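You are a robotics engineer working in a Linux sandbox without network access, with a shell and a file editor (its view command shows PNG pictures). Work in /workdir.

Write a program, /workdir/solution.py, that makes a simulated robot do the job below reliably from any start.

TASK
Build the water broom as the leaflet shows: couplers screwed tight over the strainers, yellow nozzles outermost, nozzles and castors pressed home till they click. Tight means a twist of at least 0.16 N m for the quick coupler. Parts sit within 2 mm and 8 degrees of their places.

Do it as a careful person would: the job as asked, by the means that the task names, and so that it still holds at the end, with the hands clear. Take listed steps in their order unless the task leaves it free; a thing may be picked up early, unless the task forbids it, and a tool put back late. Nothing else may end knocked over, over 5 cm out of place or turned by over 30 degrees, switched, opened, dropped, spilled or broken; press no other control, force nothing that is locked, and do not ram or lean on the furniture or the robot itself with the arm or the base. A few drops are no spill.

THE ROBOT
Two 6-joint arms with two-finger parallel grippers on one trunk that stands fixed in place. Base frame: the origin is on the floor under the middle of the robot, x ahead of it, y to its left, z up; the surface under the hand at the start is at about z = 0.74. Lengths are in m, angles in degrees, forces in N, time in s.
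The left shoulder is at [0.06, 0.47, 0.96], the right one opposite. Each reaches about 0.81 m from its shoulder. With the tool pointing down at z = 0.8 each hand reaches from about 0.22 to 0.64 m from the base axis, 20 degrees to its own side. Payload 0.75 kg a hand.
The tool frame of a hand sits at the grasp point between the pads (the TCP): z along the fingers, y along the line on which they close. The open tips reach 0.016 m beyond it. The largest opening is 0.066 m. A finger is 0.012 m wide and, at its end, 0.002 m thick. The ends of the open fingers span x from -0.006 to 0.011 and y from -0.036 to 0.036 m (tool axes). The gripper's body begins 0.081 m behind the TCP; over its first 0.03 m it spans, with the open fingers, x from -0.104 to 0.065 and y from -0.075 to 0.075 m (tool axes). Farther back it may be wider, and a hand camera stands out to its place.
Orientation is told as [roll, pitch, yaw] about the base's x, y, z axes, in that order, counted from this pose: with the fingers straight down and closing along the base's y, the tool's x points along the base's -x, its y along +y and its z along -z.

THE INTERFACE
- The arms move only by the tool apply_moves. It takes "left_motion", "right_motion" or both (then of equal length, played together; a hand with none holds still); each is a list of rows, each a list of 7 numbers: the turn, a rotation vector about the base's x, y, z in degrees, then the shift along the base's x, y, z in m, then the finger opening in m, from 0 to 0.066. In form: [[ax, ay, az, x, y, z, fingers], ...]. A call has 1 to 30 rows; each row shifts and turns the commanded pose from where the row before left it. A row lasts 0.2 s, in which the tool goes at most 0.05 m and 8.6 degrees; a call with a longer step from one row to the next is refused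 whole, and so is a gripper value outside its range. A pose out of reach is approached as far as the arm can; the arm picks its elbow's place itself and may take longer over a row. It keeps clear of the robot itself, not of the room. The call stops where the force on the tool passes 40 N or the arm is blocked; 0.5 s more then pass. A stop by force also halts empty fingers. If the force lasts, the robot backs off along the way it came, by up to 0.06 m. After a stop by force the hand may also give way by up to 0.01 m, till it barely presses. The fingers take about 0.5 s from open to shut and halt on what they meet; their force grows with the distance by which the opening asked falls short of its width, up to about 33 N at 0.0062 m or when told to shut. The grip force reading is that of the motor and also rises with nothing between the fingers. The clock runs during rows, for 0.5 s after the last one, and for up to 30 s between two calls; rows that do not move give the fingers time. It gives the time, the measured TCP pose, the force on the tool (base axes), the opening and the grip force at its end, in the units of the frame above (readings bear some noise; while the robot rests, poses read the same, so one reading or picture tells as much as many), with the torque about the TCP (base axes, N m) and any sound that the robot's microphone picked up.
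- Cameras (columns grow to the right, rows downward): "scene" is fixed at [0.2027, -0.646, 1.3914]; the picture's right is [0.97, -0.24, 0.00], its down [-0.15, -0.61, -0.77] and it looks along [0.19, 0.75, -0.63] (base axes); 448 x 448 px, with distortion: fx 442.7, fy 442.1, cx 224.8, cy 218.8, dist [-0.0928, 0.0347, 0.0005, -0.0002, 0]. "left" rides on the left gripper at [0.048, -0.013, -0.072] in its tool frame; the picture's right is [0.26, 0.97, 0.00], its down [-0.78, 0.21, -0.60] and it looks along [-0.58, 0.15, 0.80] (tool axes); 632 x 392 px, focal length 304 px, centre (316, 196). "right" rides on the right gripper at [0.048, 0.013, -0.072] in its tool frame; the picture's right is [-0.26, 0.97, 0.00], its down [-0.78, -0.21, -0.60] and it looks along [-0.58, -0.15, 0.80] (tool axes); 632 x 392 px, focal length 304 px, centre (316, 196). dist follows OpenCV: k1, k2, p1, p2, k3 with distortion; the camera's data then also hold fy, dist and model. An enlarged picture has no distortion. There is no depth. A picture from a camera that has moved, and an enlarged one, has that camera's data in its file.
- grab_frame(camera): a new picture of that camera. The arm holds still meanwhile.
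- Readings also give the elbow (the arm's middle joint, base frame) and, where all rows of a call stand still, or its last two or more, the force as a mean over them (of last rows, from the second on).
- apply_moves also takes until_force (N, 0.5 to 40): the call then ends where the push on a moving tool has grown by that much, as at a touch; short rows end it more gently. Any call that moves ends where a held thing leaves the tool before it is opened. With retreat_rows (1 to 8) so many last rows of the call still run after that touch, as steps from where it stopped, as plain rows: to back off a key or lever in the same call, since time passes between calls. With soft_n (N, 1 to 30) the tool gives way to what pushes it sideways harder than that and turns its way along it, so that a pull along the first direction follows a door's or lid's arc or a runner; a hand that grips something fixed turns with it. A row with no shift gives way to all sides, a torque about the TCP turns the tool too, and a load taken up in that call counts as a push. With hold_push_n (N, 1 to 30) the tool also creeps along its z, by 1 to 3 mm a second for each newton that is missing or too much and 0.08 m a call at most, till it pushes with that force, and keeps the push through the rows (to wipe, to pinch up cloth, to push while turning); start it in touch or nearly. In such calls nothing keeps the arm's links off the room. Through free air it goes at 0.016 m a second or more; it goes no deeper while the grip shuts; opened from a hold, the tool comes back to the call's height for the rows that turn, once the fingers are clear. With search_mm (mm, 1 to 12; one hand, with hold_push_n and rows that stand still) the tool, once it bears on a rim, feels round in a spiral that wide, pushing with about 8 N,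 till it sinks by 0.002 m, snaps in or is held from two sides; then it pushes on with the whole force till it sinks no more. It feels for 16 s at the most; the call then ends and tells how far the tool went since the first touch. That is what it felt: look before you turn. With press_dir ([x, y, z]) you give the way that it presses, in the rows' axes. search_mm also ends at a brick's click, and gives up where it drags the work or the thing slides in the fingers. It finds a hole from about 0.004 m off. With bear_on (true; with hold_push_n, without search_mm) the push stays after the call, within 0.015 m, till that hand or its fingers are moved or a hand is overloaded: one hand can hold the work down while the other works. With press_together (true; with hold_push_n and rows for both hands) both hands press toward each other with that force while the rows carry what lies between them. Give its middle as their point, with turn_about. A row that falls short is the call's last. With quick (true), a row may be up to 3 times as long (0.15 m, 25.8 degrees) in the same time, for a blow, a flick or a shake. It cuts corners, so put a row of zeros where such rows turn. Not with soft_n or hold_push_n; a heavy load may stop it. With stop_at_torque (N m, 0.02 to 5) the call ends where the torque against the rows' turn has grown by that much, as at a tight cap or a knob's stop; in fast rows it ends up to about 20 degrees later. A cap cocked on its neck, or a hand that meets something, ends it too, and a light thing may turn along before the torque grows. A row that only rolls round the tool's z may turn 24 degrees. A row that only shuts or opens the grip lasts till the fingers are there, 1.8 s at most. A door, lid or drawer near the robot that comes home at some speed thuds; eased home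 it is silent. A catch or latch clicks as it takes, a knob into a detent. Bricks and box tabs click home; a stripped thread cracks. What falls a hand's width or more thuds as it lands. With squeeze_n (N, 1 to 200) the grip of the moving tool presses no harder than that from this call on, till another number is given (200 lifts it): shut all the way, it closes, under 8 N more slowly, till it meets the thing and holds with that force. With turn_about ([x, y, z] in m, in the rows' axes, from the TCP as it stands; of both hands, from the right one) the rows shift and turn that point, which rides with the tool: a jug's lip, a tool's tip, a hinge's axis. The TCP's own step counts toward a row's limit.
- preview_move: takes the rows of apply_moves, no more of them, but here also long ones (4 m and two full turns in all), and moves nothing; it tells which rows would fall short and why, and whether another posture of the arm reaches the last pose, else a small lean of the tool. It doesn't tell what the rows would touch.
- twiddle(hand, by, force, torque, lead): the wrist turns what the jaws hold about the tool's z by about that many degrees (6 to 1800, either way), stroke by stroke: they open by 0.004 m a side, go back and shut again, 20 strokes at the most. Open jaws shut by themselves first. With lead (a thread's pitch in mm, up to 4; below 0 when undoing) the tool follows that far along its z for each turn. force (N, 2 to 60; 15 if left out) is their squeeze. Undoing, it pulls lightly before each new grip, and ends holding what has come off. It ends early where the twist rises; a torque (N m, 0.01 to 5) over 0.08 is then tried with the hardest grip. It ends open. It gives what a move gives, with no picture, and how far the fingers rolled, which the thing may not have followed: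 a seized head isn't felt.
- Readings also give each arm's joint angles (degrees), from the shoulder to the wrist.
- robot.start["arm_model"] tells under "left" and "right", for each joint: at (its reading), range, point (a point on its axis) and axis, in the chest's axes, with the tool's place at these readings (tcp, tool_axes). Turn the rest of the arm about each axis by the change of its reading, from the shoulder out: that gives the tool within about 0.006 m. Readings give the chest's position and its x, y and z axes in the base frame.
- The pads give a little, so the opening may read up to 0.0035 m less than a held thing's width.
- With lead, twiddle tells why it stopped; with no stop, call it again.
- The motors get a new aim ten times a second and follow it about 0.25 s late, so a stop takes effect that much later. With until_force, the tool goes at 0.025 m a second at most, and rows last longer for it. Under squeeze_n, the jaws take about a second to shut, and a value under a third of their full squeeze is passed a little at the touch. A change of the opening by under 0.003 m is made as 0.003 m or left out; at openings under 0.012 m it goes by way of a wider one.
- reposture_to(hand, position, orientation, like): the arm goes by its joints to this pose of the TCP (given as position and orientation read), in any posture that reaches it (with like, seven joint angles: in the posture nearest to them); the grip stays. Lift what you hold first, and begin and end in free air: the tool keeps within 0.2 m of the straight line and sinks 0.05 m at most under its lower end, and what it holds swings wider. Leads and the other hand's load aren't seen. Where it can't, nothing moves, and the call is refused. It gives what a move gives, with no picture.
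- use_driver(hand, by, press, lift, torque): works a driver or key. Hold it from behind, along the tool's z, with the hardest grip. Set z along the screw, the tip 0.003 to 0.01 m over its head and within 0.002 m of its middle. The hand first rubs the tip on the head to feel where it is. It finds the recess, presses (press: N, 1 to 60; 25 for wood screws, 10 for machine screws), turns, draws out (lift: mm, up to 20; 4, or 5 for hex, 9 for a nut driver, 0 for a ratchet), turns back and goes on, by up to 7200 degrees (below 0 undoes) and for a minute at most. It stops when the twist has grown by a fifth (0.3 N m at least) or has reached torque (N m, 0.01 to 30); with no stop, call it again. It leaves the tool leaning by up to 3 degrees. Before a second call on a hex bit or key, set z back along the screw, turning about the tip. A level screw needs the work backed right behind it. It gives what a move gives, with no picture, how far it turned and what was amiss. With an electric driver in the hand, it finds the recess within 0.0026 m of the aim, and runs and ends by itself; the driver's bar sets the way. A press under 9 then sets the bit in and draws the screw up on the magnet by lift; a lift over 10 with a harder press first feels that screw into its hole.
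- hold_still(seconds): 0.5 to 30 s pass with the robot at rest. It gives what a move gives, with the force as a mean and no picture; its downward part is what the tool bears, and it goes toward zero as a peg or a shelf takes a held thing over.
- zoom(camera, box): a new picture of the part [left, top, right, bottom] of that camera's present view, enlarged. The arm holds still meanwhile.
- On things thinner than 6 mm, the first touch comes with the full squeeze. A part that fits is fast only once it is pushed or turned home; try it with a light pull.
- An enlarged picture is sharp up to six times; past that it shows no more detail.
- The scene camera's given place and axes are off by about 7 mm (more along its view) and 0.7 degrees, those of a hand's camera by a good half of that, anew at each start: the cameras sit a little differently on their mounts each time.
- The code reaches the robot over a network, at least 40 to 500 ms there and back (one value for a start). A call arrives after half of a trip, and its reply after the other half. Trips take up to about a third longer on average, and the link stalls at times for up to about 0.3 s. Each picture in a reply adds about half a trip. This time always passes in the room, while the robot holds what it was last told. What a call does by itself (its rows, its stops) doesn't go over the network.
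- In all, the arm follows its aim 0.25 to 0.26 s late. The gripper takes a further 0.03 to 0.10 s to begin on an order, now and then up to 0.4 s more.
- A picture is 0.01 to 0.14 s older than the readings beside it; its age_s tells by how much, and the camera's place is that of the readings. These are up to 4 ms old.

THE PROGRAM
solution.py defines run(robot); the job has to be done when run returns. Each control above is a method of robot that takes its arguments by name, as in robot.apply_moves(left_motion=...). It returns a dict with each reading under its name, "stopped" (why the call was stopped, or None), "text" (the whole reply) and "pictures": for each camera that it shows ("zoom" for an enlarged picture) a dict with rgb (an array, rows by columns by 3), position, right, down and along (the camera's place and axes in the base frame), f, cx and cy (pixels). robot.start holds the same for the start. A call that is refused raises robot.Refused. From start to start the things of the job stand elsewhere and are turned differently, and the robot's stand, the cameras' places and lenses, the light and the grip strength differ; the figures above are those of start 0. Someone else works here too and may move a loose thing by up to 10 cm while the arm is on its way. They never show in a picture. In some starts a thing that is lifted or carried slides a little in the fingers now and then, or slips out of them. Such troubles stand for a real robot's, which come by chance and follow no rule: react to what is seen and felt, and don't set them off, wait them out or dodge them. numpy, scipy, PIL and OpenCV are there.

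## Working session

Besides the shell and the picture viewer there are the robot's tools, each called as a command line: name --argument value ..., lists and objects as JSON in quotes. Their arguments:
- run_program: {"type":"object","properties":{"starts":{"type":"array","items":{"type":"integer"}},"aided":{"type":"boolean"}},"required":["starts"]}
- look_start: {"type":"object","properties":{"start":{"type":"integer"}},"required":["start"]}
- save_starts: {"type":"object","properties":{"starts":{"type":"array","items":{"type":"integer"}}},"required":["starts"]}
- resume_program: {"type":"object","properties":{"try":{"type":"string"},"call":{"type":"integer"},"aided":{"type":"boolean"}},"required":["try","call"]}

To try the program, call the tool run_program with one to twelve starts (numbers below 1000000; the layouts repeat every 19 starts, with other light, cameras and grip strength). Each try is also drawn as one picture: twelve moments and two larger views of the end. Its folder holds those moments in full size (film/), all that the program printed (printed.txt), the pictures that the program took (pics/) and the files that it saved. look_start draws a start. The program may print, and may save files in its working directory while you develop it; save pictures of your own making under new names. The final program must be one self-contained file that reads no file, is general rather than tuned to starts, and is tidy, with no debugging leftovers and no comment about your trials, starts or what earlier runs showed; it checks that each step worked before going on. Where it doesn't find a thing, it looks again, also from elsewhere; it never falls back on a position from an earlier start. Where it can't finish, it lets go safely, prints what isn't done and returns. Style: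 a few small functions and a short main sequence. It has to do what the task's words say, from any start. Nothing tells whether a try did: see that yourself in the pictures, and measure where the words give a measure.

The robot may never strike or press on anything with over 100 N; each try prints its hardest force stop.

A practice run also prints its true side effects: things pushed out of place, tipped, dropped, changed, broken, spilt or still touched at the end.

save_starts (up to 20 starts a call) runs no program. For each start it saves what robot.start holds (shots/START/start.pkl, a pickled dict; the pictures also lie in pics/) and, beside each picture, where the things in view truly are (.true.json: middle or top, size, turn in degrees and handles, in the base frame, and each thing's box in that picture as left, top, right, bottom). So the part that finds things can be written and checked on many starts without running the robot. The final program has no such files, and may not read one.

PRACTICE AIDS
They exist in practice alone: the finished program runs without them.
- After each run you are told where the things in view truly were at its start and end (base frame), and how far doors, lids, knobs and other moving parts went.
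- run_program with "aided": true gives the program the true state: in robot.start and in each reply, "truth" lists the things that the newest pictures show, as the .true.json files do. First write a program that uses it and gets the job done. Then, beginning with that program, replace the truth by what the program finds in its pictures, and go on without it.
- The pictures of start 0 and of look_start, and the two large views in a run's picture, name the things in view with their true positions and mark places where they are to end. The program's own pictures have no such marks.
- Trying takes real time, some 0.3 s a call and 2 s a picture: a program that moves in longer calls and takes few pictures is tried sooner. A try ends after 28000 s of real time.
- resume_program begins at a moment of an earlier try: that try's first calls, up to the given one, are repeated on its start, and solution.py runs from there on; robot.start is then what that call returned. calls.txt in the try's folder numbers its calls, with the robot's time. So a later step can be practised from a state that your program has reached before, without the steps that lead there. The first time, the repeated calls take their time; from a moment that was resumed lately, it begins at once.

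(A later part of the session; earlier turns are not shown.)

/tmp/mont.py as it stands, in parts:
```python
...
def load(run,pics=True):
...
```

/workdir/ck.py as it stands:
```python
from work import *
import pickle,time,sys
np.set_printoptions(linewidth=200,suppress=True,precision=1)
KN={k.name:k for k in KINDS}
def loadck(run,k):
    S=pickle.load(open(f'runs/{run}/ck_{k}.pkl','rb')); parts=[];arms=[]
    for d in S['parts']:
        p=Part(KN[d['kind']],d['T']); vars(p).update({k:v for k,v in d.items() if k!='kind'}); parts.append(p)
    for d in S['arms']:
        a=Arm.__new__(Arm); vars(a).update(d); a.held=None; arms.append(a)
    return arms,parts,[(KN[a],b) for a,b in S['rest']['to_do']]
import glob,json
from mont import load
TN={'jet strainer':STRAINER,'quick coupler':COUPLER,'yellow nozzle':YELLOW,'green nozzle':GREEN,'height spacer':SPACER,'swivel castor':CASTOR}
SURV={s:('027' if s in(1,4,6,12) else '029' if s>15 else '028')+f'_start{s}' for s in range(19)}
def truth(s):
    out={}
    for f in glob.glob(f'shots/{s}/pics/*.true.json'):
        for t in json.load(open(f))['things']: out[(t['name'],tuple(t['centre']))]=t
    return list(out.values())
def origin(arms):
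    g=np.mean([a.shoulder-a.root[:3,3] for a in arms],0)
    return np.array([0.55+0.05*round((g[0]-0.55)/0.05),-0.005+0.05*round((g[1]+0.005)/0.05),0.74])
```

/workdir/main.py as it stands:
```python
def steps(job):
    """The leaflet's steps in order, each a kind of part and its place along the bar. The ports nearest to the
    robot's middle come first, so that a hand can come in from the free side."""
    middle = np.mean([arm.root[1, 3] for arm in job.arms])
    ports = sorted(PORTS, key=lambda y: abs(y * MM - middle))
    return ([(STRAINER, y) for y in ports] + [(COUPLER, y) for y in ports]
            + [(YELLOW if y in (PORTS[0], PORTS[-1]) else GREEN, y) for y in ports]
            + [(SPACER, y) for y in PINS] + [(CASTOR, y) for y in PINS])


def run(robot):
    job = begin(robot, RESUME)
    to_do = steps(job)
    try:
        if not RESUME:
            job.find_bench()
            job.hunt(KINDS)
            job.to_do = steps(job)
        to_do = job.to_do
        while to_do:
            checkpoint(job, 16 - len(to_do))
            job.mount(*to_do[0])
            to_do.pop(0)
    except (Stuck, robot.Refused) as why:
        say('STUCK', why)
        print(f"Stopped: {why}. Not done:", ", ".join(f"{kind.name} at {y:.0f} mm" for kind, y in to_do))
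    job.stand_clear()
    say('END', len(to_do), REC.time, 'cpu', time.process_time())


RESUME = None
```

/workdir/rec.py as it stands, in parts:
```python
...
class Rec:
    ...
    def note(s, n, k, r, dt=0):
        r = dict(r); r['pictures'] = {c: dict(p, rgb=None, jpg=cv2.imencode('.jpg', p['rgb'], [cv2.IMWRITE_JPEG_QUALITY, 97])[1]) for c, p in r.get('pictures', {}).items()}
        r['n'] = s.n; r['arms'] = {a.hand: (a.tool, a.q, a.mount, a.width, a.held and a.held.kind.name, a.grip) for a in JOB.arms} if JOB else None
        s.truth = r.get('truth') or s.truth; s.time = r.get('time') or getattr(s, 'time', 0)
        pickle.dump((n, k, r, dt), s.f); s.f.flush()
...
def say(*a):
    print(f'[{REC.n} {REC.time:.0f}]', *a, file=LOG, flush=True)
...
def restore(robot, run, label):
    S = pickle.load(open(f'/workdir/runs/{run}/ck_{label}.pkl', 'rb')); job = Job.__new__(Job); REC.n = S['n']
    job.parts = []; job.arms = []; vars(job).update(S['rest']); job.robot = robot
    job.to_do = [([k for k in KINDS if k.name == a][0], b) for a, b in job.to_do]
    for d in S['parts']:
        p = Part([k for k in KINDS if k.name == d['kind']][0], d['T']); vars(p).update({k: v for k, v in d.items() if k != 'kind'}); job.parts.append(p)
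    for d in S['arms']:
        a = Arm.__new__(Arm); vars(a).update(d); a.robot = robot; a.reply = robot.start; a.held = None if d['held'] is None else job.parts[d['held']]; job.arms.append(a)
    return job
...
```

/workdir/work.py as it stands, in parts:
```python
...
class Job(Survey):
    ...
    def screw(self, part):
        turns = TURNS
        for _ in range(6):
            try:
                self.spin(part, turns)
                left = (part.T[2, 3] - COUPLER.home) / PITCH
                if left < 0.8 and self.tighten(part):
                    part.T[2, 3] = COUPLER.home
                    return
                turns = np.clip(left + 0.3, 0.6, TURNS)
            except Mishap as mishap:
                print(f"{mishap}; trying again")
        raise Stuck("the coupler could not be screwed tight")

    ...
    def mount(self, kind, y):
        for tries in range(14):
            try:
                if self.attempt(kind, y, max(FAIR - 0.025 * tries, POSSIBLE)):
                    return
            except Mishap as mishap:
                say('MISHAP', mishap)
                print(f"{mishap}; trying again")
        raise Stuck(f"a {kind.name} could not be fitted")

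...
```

run_program --starts '[23,25,31,30,28,27,21,29,32,36,37,26]' --aided false

```text
start 23: the program crashed; ended at 65 s after 33 calls; force stops 0; side effects: none; picture: runs/030_start23/film.png
truly, at the start (base frame, m): jet strainer middle [0.301, -0.059, 0.75], turned 33.0 degrees; jet strainer middle [0.501, 0.019, 0.75], turned -61.0 degrees; jet strainer middle [0.492, -0.268, 0.75], turned -134.0 degrees; height spacer middle [0.497, 0.097, 0.747], turned 172.0 degrees; height spacer middle [0.337, -0.187, 0.747], turned -93.0 degrees; quick coupler middle [0.339, -0.237, 0.753], turned -176.0 degrees; quick coupler middle [0.351, 0.213, 0.753], turned -10.0 degrees; quick coupler middle [0.3, -0.15, 0.753], turned -68.0 degrees; quick coupler middle [0.486, 0.148, 0.753], turned 171.0 degrees; yellow nozzle middle [0.351, 0.114, 0.75], turned 21.0 degrees; green nozzle middle [0.345, 0.067, 0.75], turned -62.0 degrees; green nozzle middle [0.349, 0.016, 0.75], turned 127.0 degrees; yellow nozzle middle [0.565, -0.226, 0.75], turned -162.0 degrees; swivel castor middle [0.436, -0.003, 0.752], turned -57.0 degrees; swivel castor middle [0.391, -0.137, 0.769], turned 68.0 degrees; spray bar middle [0.572, -0.005, 0.777], turned -90.0 degrees
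truly, at the end (base frame, m): jet strainer middle [0.301, -0.059, 0.75], turned 33.0 degrees; jet strainer middle [0.501, 0.019, 0.75], turned -61.0 degrees; jet strainer middle [0.475, 0.235, 0.75], turned 33.0 degrees; jet strainer middle [0.492, -0.268, 0.75], turned -134.0 degrees; height spacer middle [0.337, -0.187, 0.747], turned -93.0 degrees; quick coupler middle [0.339, -0.237, 0.753], turned -176.0 degrees; quick coupler middle [0.351, 0.213, 0.753], turned -10.0 degrees; quick coupler middle [0.3, -0.15, 0.753], turned -68.0 degrees; quick coupler middle [0.486, 0.148, 0.753], turned 171.0 degrees; yellow nozzle middle [0.351, 0.114, 0.75], turned 21.0 degrees; green nozzle middle [0.345, 0.067, 0.75], turned -62.0 degrees; green nozzle middle [0.349, 0.016, 0.75], turned 127.0 degrees; yellow nozzle middle [0.565, -0.226, 0.75], turned -162.0 degrees; swivel castor middle [0.436, -0.003, 0.752], turned -57.0 degrees; swivel castor middle [0.391, -0.137, 0.769], turned 68.0 degrees; spray bar middle [0.572, -0.005, 0.777], turned -90.0 degrees
Traceback (most recent call last):
  File "solution.py", line 1734, in run
    checkpoint(job, 16 - len(to_do))
    ~~~~~~~~~~^^^^^^^^^^^^^^^^^^^^^^
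  File "solution.py", line 1696, in checkpoint
    pickle.dump(dict(n=REC.n, arms=arms, parts=[dict(vars(p), kind=p.kind.name) for p in job.parts],
    ~~~~~~~~~~~^^^^^^^^^^^^^^^^^^^^^^^^^^^^^^^^^^^^^^^^^^^^^^^^^^^^^^^^^^^^^^^^^^^^^^^^^^^^^^^^^^^^^
_pickle.PicklingError: Can't pickle <class '<run_path>.Hold'>: import of module '<run_path>' failed

start 25: the program crashed; ended at 72 s after 35 calls; force stops 0; side effects: none; picture: runs/030_start25/film.png
truly, at the start (base frame, m): jet strainer middle [0.333, 0.038, 0.75], turned -27.0 degrees; jet strainer middle [0.544, -0.022, 0.75], turned 126.0 degrees; jet strainer middle [0.553, -0.169, 0.75], turned 155.0 degrees; jet strainer middle [0.344, 0.14, 0.75], turned -40.0 degrees; height spacer middle [0.385, 0.082, 0.747], turned 28.0 degrees; height spacer middle [0.496, 0.128, 0.764], turned 138.0 degrees; quick coupler middle [0.343, 0.23, 0.753], turned 144.0 degrees; quick coupler middle [0.398, 0.137, 0.753], turned -81.0 degrees; quick coupler middle [0.532, 0.043, 0.753], turned 51.0 degrees; quick coupler middle [0.463, 0.034, 0.753], turned -43.0 degrees; yellow nozzle middle [0.353, -0.025, 0.75], turned 35.0 degrees; green nozzle middle [0.615, 0.36, 0.75], turned -34.0 degrees; green nozzle middle [0.598, -0.201, 0.75], turned -171.0 degrees; yellow nozzle middle [0.547, 0.129, 0.75], turned -122.0 degrees; swivel castor middle [0.535, 0.21, 0.758], turned -54.0 degrees; swivel castor middle [0.397, -0.217, 0.752], turned 86.0 degrees
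truly, at the end (base frame, m): jet strainer middle [0.333, 0.038, 0.75], turned -27.0 degrees; jet strainer middle [0.544, -0.022, 0.75], turned 126.0 degrees; height spacer middle [0.496, 0.128, 0.764], turned 138.0 degrees; quick coupler middle [0.343, 0.23, 0.753], turned 144.0 degrees; quick coupler middle [0.398, 0.137, 0.753], turned -81.0 degrees; quick coupler middle [0.532, 0.043, 0.753], turned 51.0 degrees; yellow nozzle middle [0.353, -0.025, 0.75], turned 35.0 degrees; green nozzle middle [0.615, 0.36, 0.75], turned -34.0 degrees; green nozzle middle [0.598, -0.201, 0.75], turned -171.0 degrees; yellow nozzle middle [0.547, 0.129, 0.75], turned -122.0 degrees; swivel castor middle [0.535, 0.21, 0.758], turned -54.0 degrees; swivel castor middle [0.397, -0.217, 0.752], turned 86.0 degrees; scrap dish middle [0.435, 0.43, 0.752], turned -90.0 degrees; new piston middle [0.595, 0.445, 0.79], turned -90.0 degrees; adjusting knob middle [0.555, 0.58, 0.853], turned -90.0 degrees; spray bar middle [0.622, 0.045, 0.777], turned -90.0 degrees
Traceback (most recent call last):
  File "solution.py", line 1734, in run
    checkpoint(job, 16 - len(to_do))
    ~~~~~~~~~~^^^^^^^^^^^^^^^^^^^^^^
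  File "solution.py", line 1696, in checkpoint
    pickle.dump(dict(n=REC.n, arms=arms, parts=[dict(vars(p), kind=p.kind.name) for p in job.parts],
    ~~~~~~~~~~~^^^^^^^^^^^^^^^^^^^^^^^^^^^^^^^^^^^^^^^^^^^^^^^^^^^^^^^^^^^^^^^^^^^^^^^^^^^^^^^^^^^^^
_pickle.PicklingError: Can't pickle <class '<run_path>.Hold'>: import of module '<run_path>' failed

start 31: the program crashed; ended at 73 s after 34 calls; force stops 0; side effects: none; picture: runs/030_start31/film.png
truly, at the start (base frame, m): jet strainer middle [0.506, 0.077, 0.75], turned -165.0 degrees; jet strainer middle [0.499, 0.167, 0.75], turned 143.0 degrees; jet strainer middle [0.406, 0.058, 0.75], turned 118.0 degrees; jet strainer middle [0.454, 0.019, 0.75], turned -13.0 degrees; height spacer middle [0.353, 0.294, 0.747], turned 23.0 degrees; height spacer middle [0.418, -0.073, 0.764], turned -65.0 degrees; quick coupler middle [0.318, 0.021, 0.753], turned -7.0 degrees; quick coupler middle [0.472, 0.29, 0.753], turned 4.0 degrees; quick coupler middle [0.313, -0.147, 0.753], turned 30.0 degrees; quick coupler middle [0.478, -0.213, 0.753], turned -99.0 degrees; yellow nozzle middle [0.299, 0.099, 0.75], turned 65.0 degrees; green nozzle middle [0.354, 0.086, 0.75], turned -105.0 degrees; green nozzle middle [0.54, -0.195, 0.75], turned -93.0 degrees; yellow nozzle middle [0.445, 0.06, 0.75], turned -97.0 degrees; swivel castor middle [0.294, 0.199, 0.752], turned 172.0 degrees; swivel castor middle [0.308, -0.082, 0.752], turned -27.0 degrees
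truly, at the end (base frame, m): jet strainer middle [0.506, 0.077, 0.75], turned -165.0 degrees; jet strainer middle [0.499, 0.167, 0.75], turned 143.0 degrees; jet strainer middle [0.406, 0.058, 0.75], turned 118.0 degrees; jet strainer middle [0.454, 0.019, 0.75], turned -13.0 degrees; height spacer middle [0.353, 0.294, 0.747], turned 23.0 degrees; height spacer middle [0.418, -0.073, 0.764], turned -65.0 degrees; quick coupler middle [0.318, 0.021, 0.753], turned -7.0 degrees; quick coupler middle [0.472, 0.29, 0.753], turned 4.0 degrees; quick coupler middle [0.313, -0.147, 0.753], turned 30.0 degrees; quick coupler middle [0.478, -0.213, 0.753], turned -99.0 degrees; yellow nozzle middle [0.299, 0.099, 0.75], turned 65.0 degrees; green nozzle middle [0.354, 0.086, 0.75], turned -105.0 degrees; green nozzle middle [0.54, -0.195, 0.75], turned -93.0 degrees; yellow nozzle middle [0.445, 0.06, 0.75], turned -97.0 degrees; swivel castor middle [0.294, 0.199, 0.752], turned 172.0 degrees; swivel castor middle [0.308, -0.082, 0.752], turned -27.0 degrees
Traceback (most recent call last):
  File "solution.py", line 1734, in run
    checkpoint(job, 16 - len(to_do))
    ~~~~~~~~~~^^^^^^^^^^^^^^^^^^^^^^
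  File "solution.py", line 1696, in checkpoint
    pickle.dump(dict(n=REC.n, arms=arms, parts=[dict(vars(p), kind=p.kind.name) for p in job.parts],
    ~~~~~~~~~~~^^^^^^^^^^^^^^^^^^^^^^^^^^^^^^^^^^^^^^^^^^^^^^^^^^^^^^^^^^^^^^^^^^^^^^^^^^^^^^^^^^^^^
_pickle.PicklingError: Can't pickle <class '<run_path>.Hold'>: import of module '<run_path>' failed

start 30: the program crashed; ended at 75 s after 33 calls; force stops 0; side effects: none; picture: runs/030_start30/film.png
truly, at the start (base frame, m): jet strainer middle [0.487, 0.0, 0.75], turned 32.0 degrees; jet strainer middle [0.328, 0.064, 0.75], turned 149.0 degrees; jet strainer middle [0.34, 0.209, 0.747], turned 87.0 degrees; jet strainer middle [0.547, -0.271, 0.75], turned 35.0 degrees; height spacer middle [0.343, -0.098, 0.747], turned 81.0 degrees; height spacer middle [0.437, 0.034, 0.764], turned -173.0 degrees; quick coupler middle [0.327, -0.193, 0.753], turned 165.0 degrees; quick coupler middle [0.492, -0.185, 0.753], turned -101.0 degrees; quick coupler middle [0.425, -0.014, 0.753], turned -25.0 degrees; quick coupler middle [0.397, 0.165, 0.77], turned 167.0 degrees; yellow nozzle middle [0.494, -0.114, 0.75], turned 154.0 degrees; green nozzle middle [0.299, -0.045, 0.75], turned 134.0 degrees; green nozzle middle [0.357, 0.012, 0.75], turned -7.0 degrees; yellow nozzle middle [0.472, -0.061, 0.75], turned -105.0 degrees; swivel castor middle [0.486, 0.127, 0.752], turned 166.0 degrees; swivel castor middle [0.385, -0.261, 0.752], turned -17.0 degrees
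truly, at the end (base frame, m): jet strainer middle [0.487, 0.0, 0.75], turned 32.0 degrees; jet strainer middle [0.328, 0.064, 0.75], turned 149.0 degrees; jet strainer middle [0.34, 0.209, 0.747], turned 87.0 degrees; jet strainer middle [0.547, -0.271, 0.75], turned 35.0 degrees; height spacer middle [0.343, -0.098, 0.747], turned 81.0 degrees; height spacer middle [0.437, 0.034, 0.764], turned -173.0 degrees; quick coupler middle [0.327, -0.193, 0.753], turned 165.0 degrees; quick coupler middle [0.492, -0.185, 0.753], turned -101.0 degrees; quick coupler middle [0.425, -0.014, 0.753], turned -25.0 degrees; quick coupler middle [0.397, 0.165, 0.77], turned 167.0 degrees; yellow nozzle middle [0.494, -0.114, 0.75], turned 154.0 degrees; green nozzle middle [0.299, -0.045, 0.75], turned 134.0 degrees; green nozzle middle [0.357, 0.012, 0.75], turned -7.0 degrees; yellow nozzle middle [0.472, -0.061, 0.75], turned -105.0 degrees; swivel castor middle [0.486, 0.127, 0.752], turned 166.0 degrees; swivel castor middle [0.385, -0.261, 0.752], turned -17.0 degrees
Traceback (most recent call last):
  File "solution.py", line 1734, in run
    checkpoint(job, 16 - len(to_do))
    ~~~~~~~~~~^^^^^^^^^^^^^^^^^^^^^^
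  File "solution.py", line 1696, in checkpoint
    pickle.dump(dict(n=REC.n, arms=arms, parts=[dict(vars(p), kind=p.kind.name) for p in job.parts],
    ~~~~~~~~~~~^^^^^^^^^^^^^^^^^^^^^^^^^^^^^^^^^^^^^^^^^^^^^^^^^^^^^^^^^^^^^^^^^^^^^^^^^^^^^^^^^^^^^
_pickle.PicklingError: Can't pickle <class '<run_path>.Hold'>: import of module '<run_path>' failed

start 28: the program crashed; ended at 63 s after 33 calls; force stops 0; side effects: none; picture: runs/030_start28/film.png
truly, at the start (base frame, m): jet strainer middle [0.357, 0.029, 0.75], turned 144.0 degrees; jet strainer middle [0.368, -0.157, 0.75], turned 15.0 degrees; jet strainer middle [0.31, -0.082, 0.75], turned 103.0 degrees; jet strainer middle [0.357, -0.037, 0.75], turned -22.0 degrees; height spacer middle [0.366, 0.359, 0.747], turned 13.0 degrees; height spacer middle [0.412, -0.075, 0.764], turned -58.0 degrees; quick coupler middle [0.362, -0.11, 0.769], turned -178.0 degrees; quick coupler middle [0.503, 0.361, 0.753], turned -155.0 degrees; quick coupler middle [0.505, -0.162, 0.753], turned -25.0 degrees; quick coupler middle [0.413, 0.097, 0.753], turned -80.0 degrees; yellow nozzle middle [0.283, 0.1, 0.75], turned 138.0 degrees; green nozzle middle [0.498, 0.13, 0.75], turned -107.0 degrees; green nozzle middle [0.326, 0.178, 0.75], turned 117.0 degrees; yellow nozzle middle [0.478, -0.039, 0.75], turned 109.0 degrees; swivel castor middle [0.436, 0.2, 0.769], turned 163.0 degrees; swivel castor middle [0.496, 0.037, 0.755], turned -47.0 degrees
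truly, at the end (base frame, m): jet strainer middle [0.357, 0.029, 0.75], turned 144.0 degrees; jet strainer middle [0.368, -0.157, 0.75], turned 15.0 degrees; jet strainer middle [0.31, -0.082, 0.75], turned 103.0 degrees; jet strainer middle [0.357, -0.037, 0.75], turned -22.0 degrees; height spacer middle [0.366, 0.359, 0.747], turned 13.0 degrees; height spacer middle [0.412, -0.075, 0.764], turned -58.0 degrees; quick coupler middle [0.362, -0.11, 0.769], turned -178.0 degrees; quick coupler middle [0.503, 0.361, 0.753], turned -155.0 degrees; quick coupler middle [0.505, -0.162, 0.753], turned -25.0 degrees; quick coupler middle [0.413, 0.097, 0.753], turned -80.0 degrees; yellow nozzle middle [0.283, 0.1, 0.75], turned 138.0 degrees; green nozzle middle [0.498, 0.13, 0.75], turned -107.0 degrees; green nozzle middle [0.326, 0.178, 0.75], turned 117.0 degrees; yellow nozzle middle [0.478, -0.039, 0.75], turned 109.0 degrees; swivel castor middle [0.436, 0.2, 0.769], turned 163.0 degrees; swivel castor middle [0.496, 0.037, 0.755], turned -47.0 degrees
Traceback (most recent call last):
  File "solution.py", line 1734, in run
    checkpoint(job, 16 - len(to_do))
    ~~~~~~~~~~^^^^^^^^^^^^^^^^^^^^^^
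  File "solution.py", line 1696, in checkpoint
    pickle.dump(dict(n=REC.n, arms=arms, parts=[dict(vars(p), kind=p.kind.name) for p in job.parts],
    ~~~~~~~~~~~^^^^^^^^^^^^^^^^^^^^^^^^^^^^^^^^^^^^^^^^^^^^^^^^^^^^^^^^^^^^^^^^^^^^^^^^^^^^^^^^^^^^^
_pickle.PicklingError: Can't pickle <class '<run_path>.Hold'>: import of module '<run_path>' failed

start 27: the program crashed; ended at 82 s after 35 calls; force stops 0; side effects: none; picture: runs/030_start27/film.png
truly, at the start (base frame, m): jet strainer middle [0.329, 0.091, 0.75], turned -51.0 degrees; jet strainer middle [0.586, 0.382, 0.75], turned 49.0 degrees; jet strainer middle [0.484, 0.146, 0.75], turned 102.0 degrees; jet strainer middle [0.536, 0.366, 0.75], turned 145.0 degrees; height spacer middle [0.436, 0.429, 0.747], turned 43.0 degrees; height spacer middle [0.306, 0.244, 0.747], turned 16.0 degrees; quick coupler middle [0.482, 0.278, 0.753], turned 9.0 degrees; quick coupler middle [0.294, 0.026, 0.753], turned -178.0 degrees; quick coupler middle [0.319, 0.172, 0.753], turned -149.0 degrees; quick coupler middle [0.349, -0.061, 0.753], turned -101.0 degrees; yellow nozzle middle [0.481, -0.006, 0.75], turned -28.0 degrees; green nozzle middle [0.477, 0.341, 0.75], turned 55.0 degrees; green nozzle middle [0.356, 0.034, 0.75], turned -54.0 degrees; yellow nozzle middle [0.286, -0.036, 0.75], turned 31.0 degrees; swivel castor middle [0.414, 0.124, 0.763], turned 160.0 degrees; swivel castor middle [0.384, 0.188, 0.769], turned 131.0 degrees
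truly, at the end (base frame, m): jet strainer middle [0.329, 0.091, 0.75], turned -51.0 degrees; jet strainer middle [0.586, 0.382, 0.75], turned 49.0 degrees; jet strainer middle [0.484, 0.146, 0.75], turned 102.0 degrees; jet strainer middle [0.536, 0.366, 0.75], turned 145.0 degrees; height spacer middle [0.436, 0.429, 0.747], turned 43.0 degrees; height spacer middle [0.306, 0.244, 0.747], turned 16.0 degrees; quick coupler middle [0.482, 0.278, 0.753], turned 9.0 degrees; quick coupler middle [0.294, 0.026, 0.753], turned -178.0 degrees; quick coupler middle [0.319, 0.172, 0.753], turned -149.0 degrees; quick coupler middle [0.349, -0.061, 0.753], turned -101.0 degrees; yellow nozzle middle [0.481, -0.006, 0.75], turned -28.0 degrees; green nozzle middle [0.477, 0.341, 0.75], turned 55.0 degrees; green nozzle middle [0.356, 0.034, 0.75], turned -54.0 degrees; yellow nozzle middle [0.286, -0.036, 0.75], turned 31.0 degrees; swivel castor middle [0.414, 0.124, 0.763], turned 160.0 degrees; swivel castor middle [0.384, 0.188, 0.769], turned 131.0 degrees
Traceback (most recent call last):
  File "solution.py", line 1734, in run
    checkpoint(job, 16 - len(to_do))
    ~~~~~~~~~~^^^^^^^^^^^^^^^^^^^^^^
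  File "solution.py", line 1696, in checkpoint
    pickle.dump(dict(n=REC.n, arms=arms, parts=[dict(vars(p), kind=p.kind.name) for p in job.parts],
    ~~~~~~~~~~~^^^^^^^^^^^^^^^^^^^^^^^^^^^^^^^^^^^^^^^^^^^^^^^^^^^^^^^^^^^^^^^^^^^^^^^^^^^^^^^^^^^^^
_pickle.PicklingError: Can't pickle <class '<run_path>.Hold'>: import of module '<run_path>' failed

start 21: the program crashed; ended at 86 s after 37 calls; force stops 0; side effects: none; picture: runs/030_start21/film.png
truly, at the start (base frame, m): jet strainer middle [0.514, 0.372, 0.75], turned -178.0 degrees; jet strainer middle [0.435, 0.044, 0.75], turned 174.0 degrees; jet strainer middle [0.584, -0.176, 0.75], turned 48.0 degrees; jet strainer middle [0.424, -0.216, 0.75], turned -23.0 degrees; height spacer middle [0.357, -0.012, 0.747], turned 15.0 degrees; height spacer middle [0.499, 0.06, 0.747], turned -144.0 degrees; quick coupler middle [0.339, -0.164, 0.753], turned -39.0 degrees; quick coupler middle [0.46, 0.321, 0.753], turned 25.0 degrees; quick coupler middle [0.431, 0.167, 0.77], turned -24.0 degrees; quick coupler middle [0.429, -0.039, 0.77], turned -116.0 degrees; yellow nozzle middle [0.3, 0.116, 0.75], turned -82.0 degrees; green nozzle middle [0.511, 0.314, 0.75], turned -8.0 degrees; green nozzle middle [0.494, 0.008, 0.75], turned 21.0 degrees; yellow nozzle middle [0.346, 0.185, 0.75], turned 150.0 degrees; swivel castor middle [0.343, -0.066, 0.759], turned 85.0 degrees; swivel castor middle [0.356, 0.045, 0.752], turned -27.0 degrees
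truly, at the end (base frame, m): jet strainer middle [0.514, 0.372, 0.75], turned -178.0 degrees; jet strainer middle [0.435, 0.044, 0.75], turned 174.0 degrees; jet strainer middle [0.584, -0.176, 0.75], turned 48.0 degrees; jet strainer middle [0.424, -0.216, 0.75], turned -23.0 degrees; height spacer middle [0.357, -0.012, 0.747], turned 15.0 degrees; height spacer middle [0.499, 0.06, 0.747], turned -144.0 degrees; quick coupler middle [0.339, -0.164, 0.753], turned -39.0 degrees; quick coupler middle [0.46, 0.321, 0.753], turned 25.0 degrees; quick coupler middle [0.431, 0.167, 0.77], turned -24.0 degrees; quick coupler middle [0.429, -0.039, 0.77], turned -116.0 degrees; yellow nozzle middle [0.3, 0.116, 0.75], turned -82.0 degrees; green nozzle middle [0.511, 0.314, 0.75], turned -8.0 degrees; green nozzle middle [0.494, 0.008, 0.75], turned 21.0 degrees; yellow nozzle middle [0.346, 0.185, 0.75], turned 150.0 degrees; swivel castor middle [0.356, 0.045, 0.752], turned -27.0 degrees; new piston middle [0.545, 0.445, 0.79], turned -90.0 degrees
Traceback (most recent call last):
  File "solution.py", line 1734, in run
    checkpoint(job, 16 - len(to_do))
    ~~~~~~~~~~^^^^^^^^^^^^^^^^^^^^^^
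  File "solution.py", line 1696, in checkpoint
    pickle.dump(dict(n=REC.n, arms=arms, parts=[dict(vars(p), kind=p.kind.name) for p in job.parts],
    ~~~~~~~~~~~^^^^^^^^^^^^^^^^^^^^^^^^^^^^^^^^^^^^^^^^^^^^^^^^^^^^^^^^^^^^^^^^^^^^^^^^^^^^^^^^^^^^^
_pickle.PicklingError: Can't pickle <class '<run_path>.Hold'>: import of module '<run_path>' failed

start 29: the program crashed; ended at 82 s after 35 calls; force stops 0; side effects: none; picture: runs/030_start29/film.png
truly, at the start (base frame, m): jet strainer middle [0.263, -0.198, 0.75], turned 96.0 degrees; jet strainer middle [0.439, 0.295, 0.75], turned 89.0 degrees; jet strainer middle [0.37, 0.317, 0.75], turned 11.0 degrees; jet strainer middle [0.48, -0.037, 0.75], turned 176.0 degrees; height spacer middle [0.496, -0.106, 0.747], turned 45.0 degrees; height spacer middle [0.332, -0.11, 0.747], turned -114.0 degrees; quick coupler middle [0.494, 0.077, 0.753], turned -18.0 degrees; quick coupler middle [0.347, -0.173, 0.753], turned -157.0 degrees; quick coupler middle [0.345, 0.008, 0.753], turned -96.0 degrees; quick coupler middle [0.3, 0.113, 0.753], turned -30.0 degrees; yellow nozzle middle [0.299, 0.278, 0.75], turned 71.0 degrees; green nozzle middle [0.495, 0.032, 0.75], turned 124.0 degrees; green nozzle middle [0.494, 0.229, 0.75], turned -101.0 degrees; yellow nozzle middle [0.392, 0.057, 0.75], turned -52.0 degrees; swivel castor middle [0.313, 0.209, 0.752], turned 174.0 degrees; swivel castor middle [0.469, -0.188, 0.757], turned -158.0 degrees
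truly, at the end (base frame, m): jet strainer middle [0.263, -0.198, 0.75], turned 96.0 degrees; jet strainer middle [0.439, 0.295, 0.75], turned 89.0 degrees; jet strainer middle [0.37, 0.317, 0.75], turned 11.0 degrees; jet strainer middle [0.48, -0.037, 0.75], turned 176.0 degrees; height spacer middle [0.496, -0.106, 0.747], turned 45.0 degrees; height spacer middle [0.332, -0.11, 0.747], turned -114.0 degrees; quick coupler middle [0.494, 0.077, 0.753], turned -18.0 degrees; quick coupler middle [0.347, -0.173, 0.753], turned -157.0 degrees; quick coupler middle [0.345, 0.008, 0.753], turned -96.0 degrees; quick coupler middle [0.3, 0.113, 0.753], turned -30.0 degrees; yellow nozzle middle [0.299, 0.278, 0.75], turned 71.0 degrees; green nozzle middle [0.495, 0.032, 0.75], turned 124.0 degrees; green nozzle middle [0.494, 0.229, 0.75], turned -101.0 degrees; yellow nozzle middle [0.392, 0.057, 0.75], turned -52.0 degrees; swivel castor middle [0.313, 0.209, 0.752], turned 174.0 degrees; swivel castor middle [0.469, -0.188, 0.757], turned -158.0 degrees
Traceback (most recent call last):
  File "solution.py", line 1734, in run
    checkpoint(job, 16 - len(to_do))
    ~~~~~~~~~~^^^^^^^^^^^^^^^^^^^^^^
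  File "solution.py", line 1696, in checkpoint
    pickle.dump(dict(n=REC.n, arms=arms, parts=[dict(vars(p), kind=p.kind.name) for p in job.parts],
    ~~~~~~~~~~~^^^^^^^^^^^^^^^^^^^^^^^^^^^^^^^^^^^^^^^^^^^^^^^^^^^^^^^^^^^^^^^^^^^^^^^^^^^^^^^^^^^^^
_pickle.PicklingError: Can't pickle <class '<run_path>.Hold'>: import of module '<run_path>' failed

start 32: the program crashed; ended at 70 s after 35 calls; force stops 0; side effects: none; picture: runs/030_start32/film.png
truly, at the start (base frame, m): jet strainer middle [0.322, 0.104, 0.75], turned 0.0 degrees; jet strainer middle [0.285, 0.111, 0.75], turned -64.0 degrees; jet strainer middle [0.41, -0.008, 0.75], turned -25.0 degrees; jet strainer middle [0.31, -0.148, 0.75], turned 71.0 degrees; height spacer middle [0.398, -0.08, 0.764], turned -3.0 degrees; height spacer middle [0.359, 0.005, 0.747], turned 117.0 degrees; quick coupler middle [0.445, 0.246, 0.753], turned 131.0 degrees; quick coupler middle [0.495, 0.119, 0.753], turned -58.0 degrees; quick coupler middle [0.383, -0.264, 0.753], turned 100.0 degrees; quick coupler middle [0.495, -0.146, 0.753], turned 86.0 degrees; yellow nozzle middle [0.278, 0.214, 0.75], turned 52.0 degrees; green nozzle middle [0.313, 0.036, 0.75], turned 51.0 degrees; green nozzle middle [0.316, -0.024, 0.75], turned -107.0 degrees; yellow nozzle middle [0.274, -0.085, 0.75], turned 17.0 degrees; swivel castor middle [0.451, 0.009, 0.752], turned 72.0 degrees; swivel castor middle [0.491, -0.255, 0.752], turned -173.0 degrees
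truly, at the end (base frame, m): jet strainer middle [0.322, 0.104, 0.75], turned 0.0 degrees; jet strainer middle [0.285, 0.111, 0.75], turned -64.0 degrees; jet strainer middle [0.41, -0.008, 0.75], turned -25.0 degrees; jet strainer middle [0.31, -0.148, 0.75], turned 71.0 degrees; height spacer middle [0.398, -0.08, 0.764], turned -3.0 degrees; height spacer middle [0.359, 0.005, 0.747], turned 117.0 degrees; quick coupler middle [0.445, 0.246, 0.753], turned 131.0 degrees; quick coupler middle [0.495, 0.119, 0.753], turned -58.0 degrees; quick coupler middle [0.383, -0.264, 0.753], turned 100.0 degrees; quick coupler middle [0.495, -0.146, 0.753], turned 86.0 degrees; yellow nozzle middle [0.278, 0.214, 0.75], turned 52.0 degrees; green nozzle middle [0.313, 0.036, 0.75], turned 51.0 degrees; green nozzle middle [0.316, -0.024, 0.75], turned -107.0 degrees; yellow nozzle middle [0.274, -0.085, 0.75], turned 17.0 degrees; swivel castor middle [0.451, 0.009, 0.752], turned 72.0 degrees; swivel castor middle [0.491, -0.255, 0.752], turned -173.0 degrees
Traceback (most recent call last):
  File "solution.py", line 1734, in run
    checkpoint(job, 16 - len(to_do))
    ~~~~~~~~~~^^^^^^^^^^^^^^^^^^^^^^
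  File "solution.py", line 1696, in checkpoint
    pickle.dump(dict(n=REC.n, arms=arms, parts=[dict(vars(p), kind=p.kind.name) for p in job.parts],
    ~~~~~~~~~~~^^^^^^^^^^^^^^^^^^^^^^^^^^^^^^^^^^^^^^^^^^^^^^^^^^^^^^^^^^^^^^^^^^^^^^^^^^^^^^^^^^^^^
_pickle.PicklingError: Can't pickle <class '<run_path>.Hold'>: import of module '<run_path>' failed

start 36: the program crashed; ended at 84 s after 35 calls; force stops 0; side effects: none; picture: runs/030_start36/film.png
truly, at the start (base frame, m): jet strainer middle [0.479, 0.068, 0.75], turned 110.0 degrees; jet strainer middle [0.476, 0.161, 0.75], turned -107.0 degrees; jet strainer middle [0.503, 0.033, 0.75], turned 81.0 degrees; jet strainer middle [0.286, -0.195, 0.75], turned 38.0 degrees; height spacer middle [0.313, 0.173, 0.747], turned -14.0 degrees; height spacer middle [0.323, -0.12, 0.747], turned -76.0 degrees; quick coupler middle [0.318, 0.26, 0.753], turned -81.0 degrees; quick coupler middle [0.355, 0.192, 0.761], turned -156.0 degrees; quick coupler middle [0.347, -0.04, 0.753], turned 16.0 degrees; quick coupler middle [0.417, -0.08, 0.77], turned 20.0 degrees; yellow nozzle middle [0.272, 0.168, 0.75], turned 86.0 degrees; green nozzle middle [0.566, 0.31, 0.75], turned -121.0 degrees; green nozzle middle [0.387, -0.213, 0.75], turned -30.0 degrees; yellow nozzle middle [0.297, 0.012, 0.75], turned 120.0 degrees; swivel castor middle [0.443, -0.005, 0.769], turned -32.0 degrees; swivel castor middle [0.455, -0.199, 0.759], turned -8.0 degrees
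truly, at the end (base frame, m): jet strainer middle [0.479, 0.068, 0.75], turned 110.0 degrees; jet strainer middle [0.476, 0.161, 0.75], turned -107.0 degrees; jet strainer middle [0.503, 0.033, 0.75], turned 81.0 degrees; jet strainer middle [0.286, -0.195, 0.75], turned 38.0 degrees; height spacer middle [0.313, 0.173, 0.747], turned -14.0 degrees; height spacer middle [0.323, -0.12, 0.747], turned -76.0 degrees; quick coupler middle [0.318, 0.26, 0.753], turned -81.0 degrees; quick coupler middle [0.355, 0.192, 0.761], turned -156.0 degrees; quick coupler middle [0.347, -0.04, 0.753], turned 16.0 degrees; quick coupler middle [0.417, -0.08, 0.77], turned 20.0 degrees; yellow nozzle middle [0.272, 0.168, 0.75], turned 86.0 degrees; green nozzle middle [0.566, 0.31, 0.75], turned -121.0 degrees; green nozzle middle [0.387, -0.213, 0.75], turned -30.0 degrees; yellow nozzle middle [0.297, 0.012, 0.75], turned 120.0 degrees; swivel castor middle [0.443, -0.005, 0.769], turned -32.0 degrees; swivel castor middle [0.455, -0.199, 0.759], turned -8.0 degrees
Traceback (most recent call last):
  File "solution.py", line 1734, in run
    checkpoint(job, 16 - len(to_do))
    ~~~~~~~~~~^^^^^^^^^^^^^^^^^^^^^^
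  File "solution.py", line 1696, in checkpoint
    pickle.dump(dict(n=REC.n, arms=arms, parts=[dict(vars(p), kind=p.kind.name) for p in job.parts],
    ~~~~~~~~~~~^^^^^^^^^^^^^^^^^^^^^^^^^^^^^^^^^^^^^^^^^^^^^^^^^^^^^^^^^^^^^^^^^^^^^^^^^^^^^^^^^^^^^
_pickle.PicklingError: Can't pickle <class '<run_path>.Hold'>: import of module '<run_path>' failed

start 37: the program crashed; ended at 68 s after 33 calls; force stops 0; side effects: none; picture: runs/030_start37/film.png
truly, at the start (base frame, m): jet strainer middle [0.54, -0.234, 0.75], turned -140.0 degrees; jet strainer middle [0.365, 0.005, 0.75], turned -126.0 degrees; jet strainer middle [0.574, -0.23, 0.75], turned 96.0 degrees; height spacer middle [0.5, -0.144, 0.747], turned -65.0 degrees; height spacer middle [0.45, 0.074, 0.764], turned -63.0 degrees; quick coupler middle [0.407, 0.274, 0.753], turned 54.0 degrees; quick coupler middle [0.41, -0.182, 0.77], turned -128.0 degrees; quick coupler middle [0.3, 0.153, 0.753], turned -117.0 degrees; quick coupler middle [0.491, -0.284, 0.753], turned -167.0 degrees; yellow nozzle middle [0.326, -0.106, 0.75], turned -31.0 degrees; green nozzle middle [0.287, -0.014, 0.75], turned -23.0 degrees; green nozzle middle [0.282, -0.264, 0.75], turned -144.0 degrees; yellow nozzle middle [0.354, -0.297, 0.75], turned -74.0 degrees; swivel castor middle [0.442, 0.157, 0.769], turned 136.0 degrees; swivel castor middle [0.449, -0.005, 0.752], turned 46.0 degrees; spray bar middle [0.572, -0.005, 0.777], turned -90.0 degrees
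truly, at the end (base frame, m): jet strainer middle [0.54, -0.234, 0.75], turned -140.0 degrees; jet strainer middle [0.365, 0.005, 0.75], turned -126.0 degrees; jet strainer middle [0.496, 0.289, 0.75], turned -73.0 degrees; jet strainer middle [0.574, -0.23, 0.75], turned 96.0 degrees; height spacer middle [0.5, -0.144, 0.747], turned -65.0 degrees; height spacer middle [0.45, 0.074, 0.764], turned -63.0 degrees; quick coupler middle [0.407, 0.274, 0.753], turned 54.0 degrees; quick coupler middle [0.41, -0.182, 0.77], turned -128.0 degrees; quick coupler middle [0.3, 0.153, 0.753], turned -117.0 degrees; quick coupler middle [0.491, -0.284, 0.753], turned -167.0 degrees; yellow nozzle middle [0.326, -0.106, 0.75], turned -31.0 degrees; green nozzle middle [0.287, -0.014, 0.75], turned -23.0 degrees; green nozzle middle [0.282, -0.264, 0.75], turned -144.0 degrees; yellow nozzle middle [0.354, -0.297, 0.75], turned -74.0 degrees; swivel castor middle [0.442, 0.157, 0.769], turned 136.0 degrees; swivel castor middle [0.449, -0.005, 0.752], turned 46.0 degrees
Traceback (most recent call last):
  File "solution.py", line 1734, in run
    checkpoint(job, 16 - len(to_do))
    ~~~~~~~~~~^^^^^^^^^^^^^^^^^^^^^^
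  File "solution.py", line 1696, in checkpoint
    pickle.dump(dict(n=REC.n, arms=arms, parts=[dict(vars(p), kind=p.kind.name) for p in job.parts],
    ~~~~~~~~~~~^^^^^^^^^^^^^^^^^^^^^^^^^^^^^^^^^^^^^^^^^^^^^^^^^^^^^^^^^^^^^^^^^^^^^^^^^^^^^^^^^^^^^
_pickle.PicklingError: Can't pickle <class '<run_path>.Hold'>: import of module '<run_path>' failed

start 26: the program crashed; ended at 71 s after 34 calls; force stops 0; side effects: none; picture: runs/030_start26/film.png
truly, at the start (base frame, m): jet strainer middle [0.305, 0.095, 0.75], turned -178.0 degrees; jet strainer middle [0.338, 0.099, 0.75], turned 37.0 degrees; jet strainer middle [0.306, -0.247, 0.75], turned -165.0 degrees; jet strainer middle [0.506, -0.197, 0.75], turned 63.0 degrees; height spacer middle [0.492, 0.092, 0.747], turned -13.0 degrees; height spacer middle [0.303, -0.054, 0.747], turned -166.0 degrees; quick coupler middle [0.483, 0.199, 0.753], turned -83.0 degrees; quick coupler middle [0.479, -0.098, 0.753], turned 180.0 degrees; quick coupler middle [0.396, 0.182, 0.769], turned -50.0 degrees; quick coupler middle [0.332, -0.089, 0.753], turned 180.0 degrees; yellow nozzle middle [0.48, 0.053, 0.75], turned 132.0 degrees; green nozzle middle [0.278, 0.032, 0.75], turned 38.0 degrees; green nozzle middle [0.283, -0.165, 0.75], turned -144.0 degrees; yellow nozzle middle [0.542, -0.251, 0.75], turned 141.0 degrees; swivel castor middle [0.453, 0.25, 0.752], turned -121.0 degrees; swivel castor middle [0.395, -0.182, 0.769], turned 112.0 degrees
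truly, at the end (base frame, m): jet strainer middle [0.305, 0.095, 0.75], turned -178.0 degrees; jet strainer middle [0.338, 0.099, 0.75], turned 37.0 degrees; jet strainer middle [0.306, -0.247, 0.75], turned -165.0 degrees; jet strainer middle [0.506, -0.197, 0.75], turned 63.0 degrees; height spacer middle [0.492, 0.092, 0.747], turned -13.0 degrees; height spacer middle [0.303, -0.054, 0.747], turned -166.0 degrees; quick coupler middle [0.483, 0.199, 0.753], turned -83.0 degrees; quick coupler middle [0.479, -0.098, 0.753], turned 180.0 degrees; quick coupler middle [0.396, 0.182, 0.769], turned -50.0 degrees; quick coupler middle [0.332, -0.089, 0.753], turned 180.0 degrees; yellow nozzle middle [0.48, 0.053, 0.75], turned 132.0 degrees; green nozzle middle [0.278, 0.032, 0.75], turned 38.0 degrees; green nozzle middle [0.283, -0.165, 0.75], turned -144.0 degrees; yellow nozzle middle [0.542, -0.251, 0.75], turned 141.0 degrees; swivel castor middle [0.453, 0.25, 0.752], turned -121.0 degrees; swivel castor middle [0.395, -0.182, 0.769], turned 112.0 degrees
Traceback (most recent call last):
  File "solution.py", line 1734, in run
    checkpoint(job, 16 - len(to_do))
    ~~~~~~~~~~^^^^^^^^^^^^^^^^^^^^^^
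  File "solution.py", line 1696, in checkpoint
    pickle.dump(dict(n=REC.n, arms=arms, parts=[dict(vars(p), kind=p.kind.name) for p in job.parts],
    ~~~~~~~~~~~^^^^^^^^^^^^^^^^^^^^^^^^^^^^^^^^^^^^^^^^^^^^^^^^^^^^^^^^^^^^^^^^^^^^^^^^^^^^^^^^^^^^^
_pickle.PicklingError: Can't pickle <class '<run_path>.Hold'>: import of module '<run_path>' failed
```

```bash
cd /workdir && export OMP_NUM_THREADS=1 OPENBLAS_NUM_THREADS=1 && python3 - <<'E'
s=open('rec.py').read()
s=s.replace("dict(vars(p), kind=p.kind.name)","dict(vars(p), kind=p.kind.name, hold=p.kind.holds.index(p.hold))")
s=s.replace("if k != 'kind'}); job.parts.append(p)","if k != 'kind'}); p.hold = p.kind.holds[d.get('hold', 0)]; job.parts.append(p)")
open('rec.py','w').write(s)
s=open('ck.py').read()
s=s.replace("if k!='kind'}); parts.append(p)","if k!='kind'}); p.hold=p.kind.holds[d.get('hold',0)]; parts.append(p)")
open('ck.py','w').write(s)
s=open('main.py').read()
s=s.replace('''        print(f"Stopped: {why}. Not done:", ", ".join(f"{kind.name} at {y:.0f} mm" for kind, y in to_do))
''','''        print(f"Stopped: {why}. Not done:", len(to_do))
    except Exception:
        import traceback
        say('Traceback', traceback.format_exc())
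        print('CRASH')
''')
open('main.py','w').write(s)
s=open('work.py').read()
s=s.replace('''                say('MISHAP', mishap)
                print(f"{mishap}; trying again")''','''                say('MISHAP', mishap)
                report(f"{mishap}; trying again")''').replace('''                print(f"{mishap}; trying again")''','''                say('MISHAP', mishap)
                report(f"{mishap}; trying again")''')
open('work.py','w').write(s)
open('rec.py','a').write("def report(*a): pass\n")
E
cat sm.sh; cat lg.sh; ./mk.sh main.py; grep -h "spot" runs/030_start36/say.txt | cut -c1-170 | head -30; cat > t18.py <<'E'
import runpy,types,os,pickle,sys
from mont import load
import numpy as np,cv2
os.makedirs('/tmp/replay',exist_ok=True)
L=load(sys.argv[1],False); os.chdir('/tmp/replay')
def rep(e):
    r=dict(e[2]); r['pictures']={c:dict(p,rgb=cv2.imdecode(p['jpg'],1)) for c,p in r['pictures'].items()}; return r
class R:
    Refused=type('Refused',(Exception,),{}); start=rep(L[0]); i=0
    def __getattr__(s,n):
        def f(**k):
            s.i+=1
            if s.i>=len(L): print('END OF LOG',n); sys.exit()
            assert L[s.i][0]==n,(s.i,n,L[s.i][0]); return rep(L[s.i])
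        return f
runpy.run_path('/workdir/solution.py')['run'](R())
E
python3 t18.py 030_start23; tail -3 /tmp/replay/say.txt | cut -c1-200
```

```text
#!/bin/bash
# sm.sh NNN: summary of each start
for d in runs/$1_start*; do echo "== $d: $(grep -c 'first touch' $d/say.txt) seeks; $(grep END $d/say.txt)"; grep "MISHAP\|STUCK" $d/say.txt | cut -c1-110 | head -${2:-12}; grep -A8 Traceback $d/printed.txt | tail -8; done
#!/bin/bash
# lg.sh RUN [from_call] [to_call] [width]: compact log
awk -v a=${2:-0} -v b=${3:-99999} '{n=substr($1,2)+0; if(n>=a&&n<=b)print}' runs/$1/say.txt | grep -v "  spot\|  go \|  stroke\|TEXT stopped in row" | sed 's/ TEXT the//; s/tool went since the first touch//; s/  */ /g; s/\[ /[/g; s/ \]/]/g' | cut -c1-${4:-150}
[5 6]   spot blue [-73.4 116.5   0. ] 1.14 ('strainer', array([-74.4, 115.8,  10.5]), array([ 0.1,  0. , 10. ]))
[6 6]   spot blue [-70.5  22.3   0. ] 1.19 ('strainer', array([-70.9,  23.2,   9.8]), array([ 0.1, -0. , 10. ]))
[7 6]   spot blue [-45.6 -12.8   0. ] 1.11 ('strainer', array([-46.9, -11.6,  10. ]), array([ 0.1, -0. , 10. ]))
[8 6]   spot red [-225.3 -159.7    0. ] 1.13 ('spacer', array([-226.2, -164.6,    7.1]), array([ 0.1,  0.1, 10. ]))
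[9 6]   spot green [ 19.3 272.7   0. ] 1.08 ('green nozzle', array([ 17.3, 265.2,   9.3]), array([ 5.2,  8.5, -0.1]))
[14 24]   spot brass [-122.4 -121.5   17. ] 0.99 ('coupler', array([-132.5, -124.6,   28.8]), array([-9.4, -3.4,  0.1]))
[17 32]   spot black [ -95.1 -226.3    0. ] 0.94 ('castor', array([ -97.8, -243.8,   17.7]), array([-1.5, -9.3, -3.4]))
[20 42]   spot blue [-264.  -239.8    0. ] 1.18 ('strainer', array([-263.7, -239.4,   11.3]), array([ 0.1, -0. , 10. ]))
[21 42]   spot green [-167.7 -255.6    0. ] 0.97 ('green nozzle', array([-162.4, -258.5,    8.6]), array([-8.7,  5. ,  0. ]))
[22 42]   spot brass [-195.2  -84.9    0. ] 0.98 ('coupler', array([-204. ,  -85.9,   12. ]), array([-9.6, -2.7,  0.4]))
[23 42]   spot black [-123.9  -71.9   17. ] 1.03 ('castor', array([-109.8,  -48.9,   27.7]), array([-5.3, -8.5, -0.3]))
[24 42]   spot black [-86.5 -18.8   0. ] 0.97 ('castor', array([-109.3,  -48.1,   26.4]), array([-5.3, -8.5, -0.3]))
[27 58]   spot red [-237.3  123.9    0. ] 1.18 ('spacer', array([-236.7,  129.2,    6.2]), array([ 0.1, -0.3, 10. ]))
[28 58]   spot red [-227.9  199.1    0. ] 0.69 ('spacer', array([-231.3,  203.7,    6.8]), array([-4.3,  6.7,  6. ]))
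[29 58]   spot brass [-251.9  -40.8    0. ] 0.99 ('yellow nozzle', array([-253.4,  -32.4,   10.9]), array([ 4.9, -8.7, -0. ]))
[30 58]   spot brass [-197.6  147.2    0. ] 1.05 ('coupler', array([-195.3,  147.8,   21. ]), array([7. , 3.2, 6.4]))
[31 58]   spot brass [-228.1  203.4    0. ] 1.02 ('coupler', array([-232.9,  217.2,   11.6]), array([-1.6,  9.9,  0.3]))
[35 82]   spot brass [-277.8  116.     0. ] 1.07 ('yellow nozzle', array([-277.3,  122.7,   11.2]), array([ -0.8, -10. ,   0. ]))
END OF LOG apply_moves
[33 64]   spot brass [-192.5  214.2    0. ] 1.04 ('coupler', array([-198.8,  218.8,   12.5]), array([-9.8,  1.8,  0.4]))
[33 64] checkpoint 0
[33 64] move strainer [-248.1  -53.7   10.1] [-0. -0.  1.] left tilt 57 direct True merit 2.03
```

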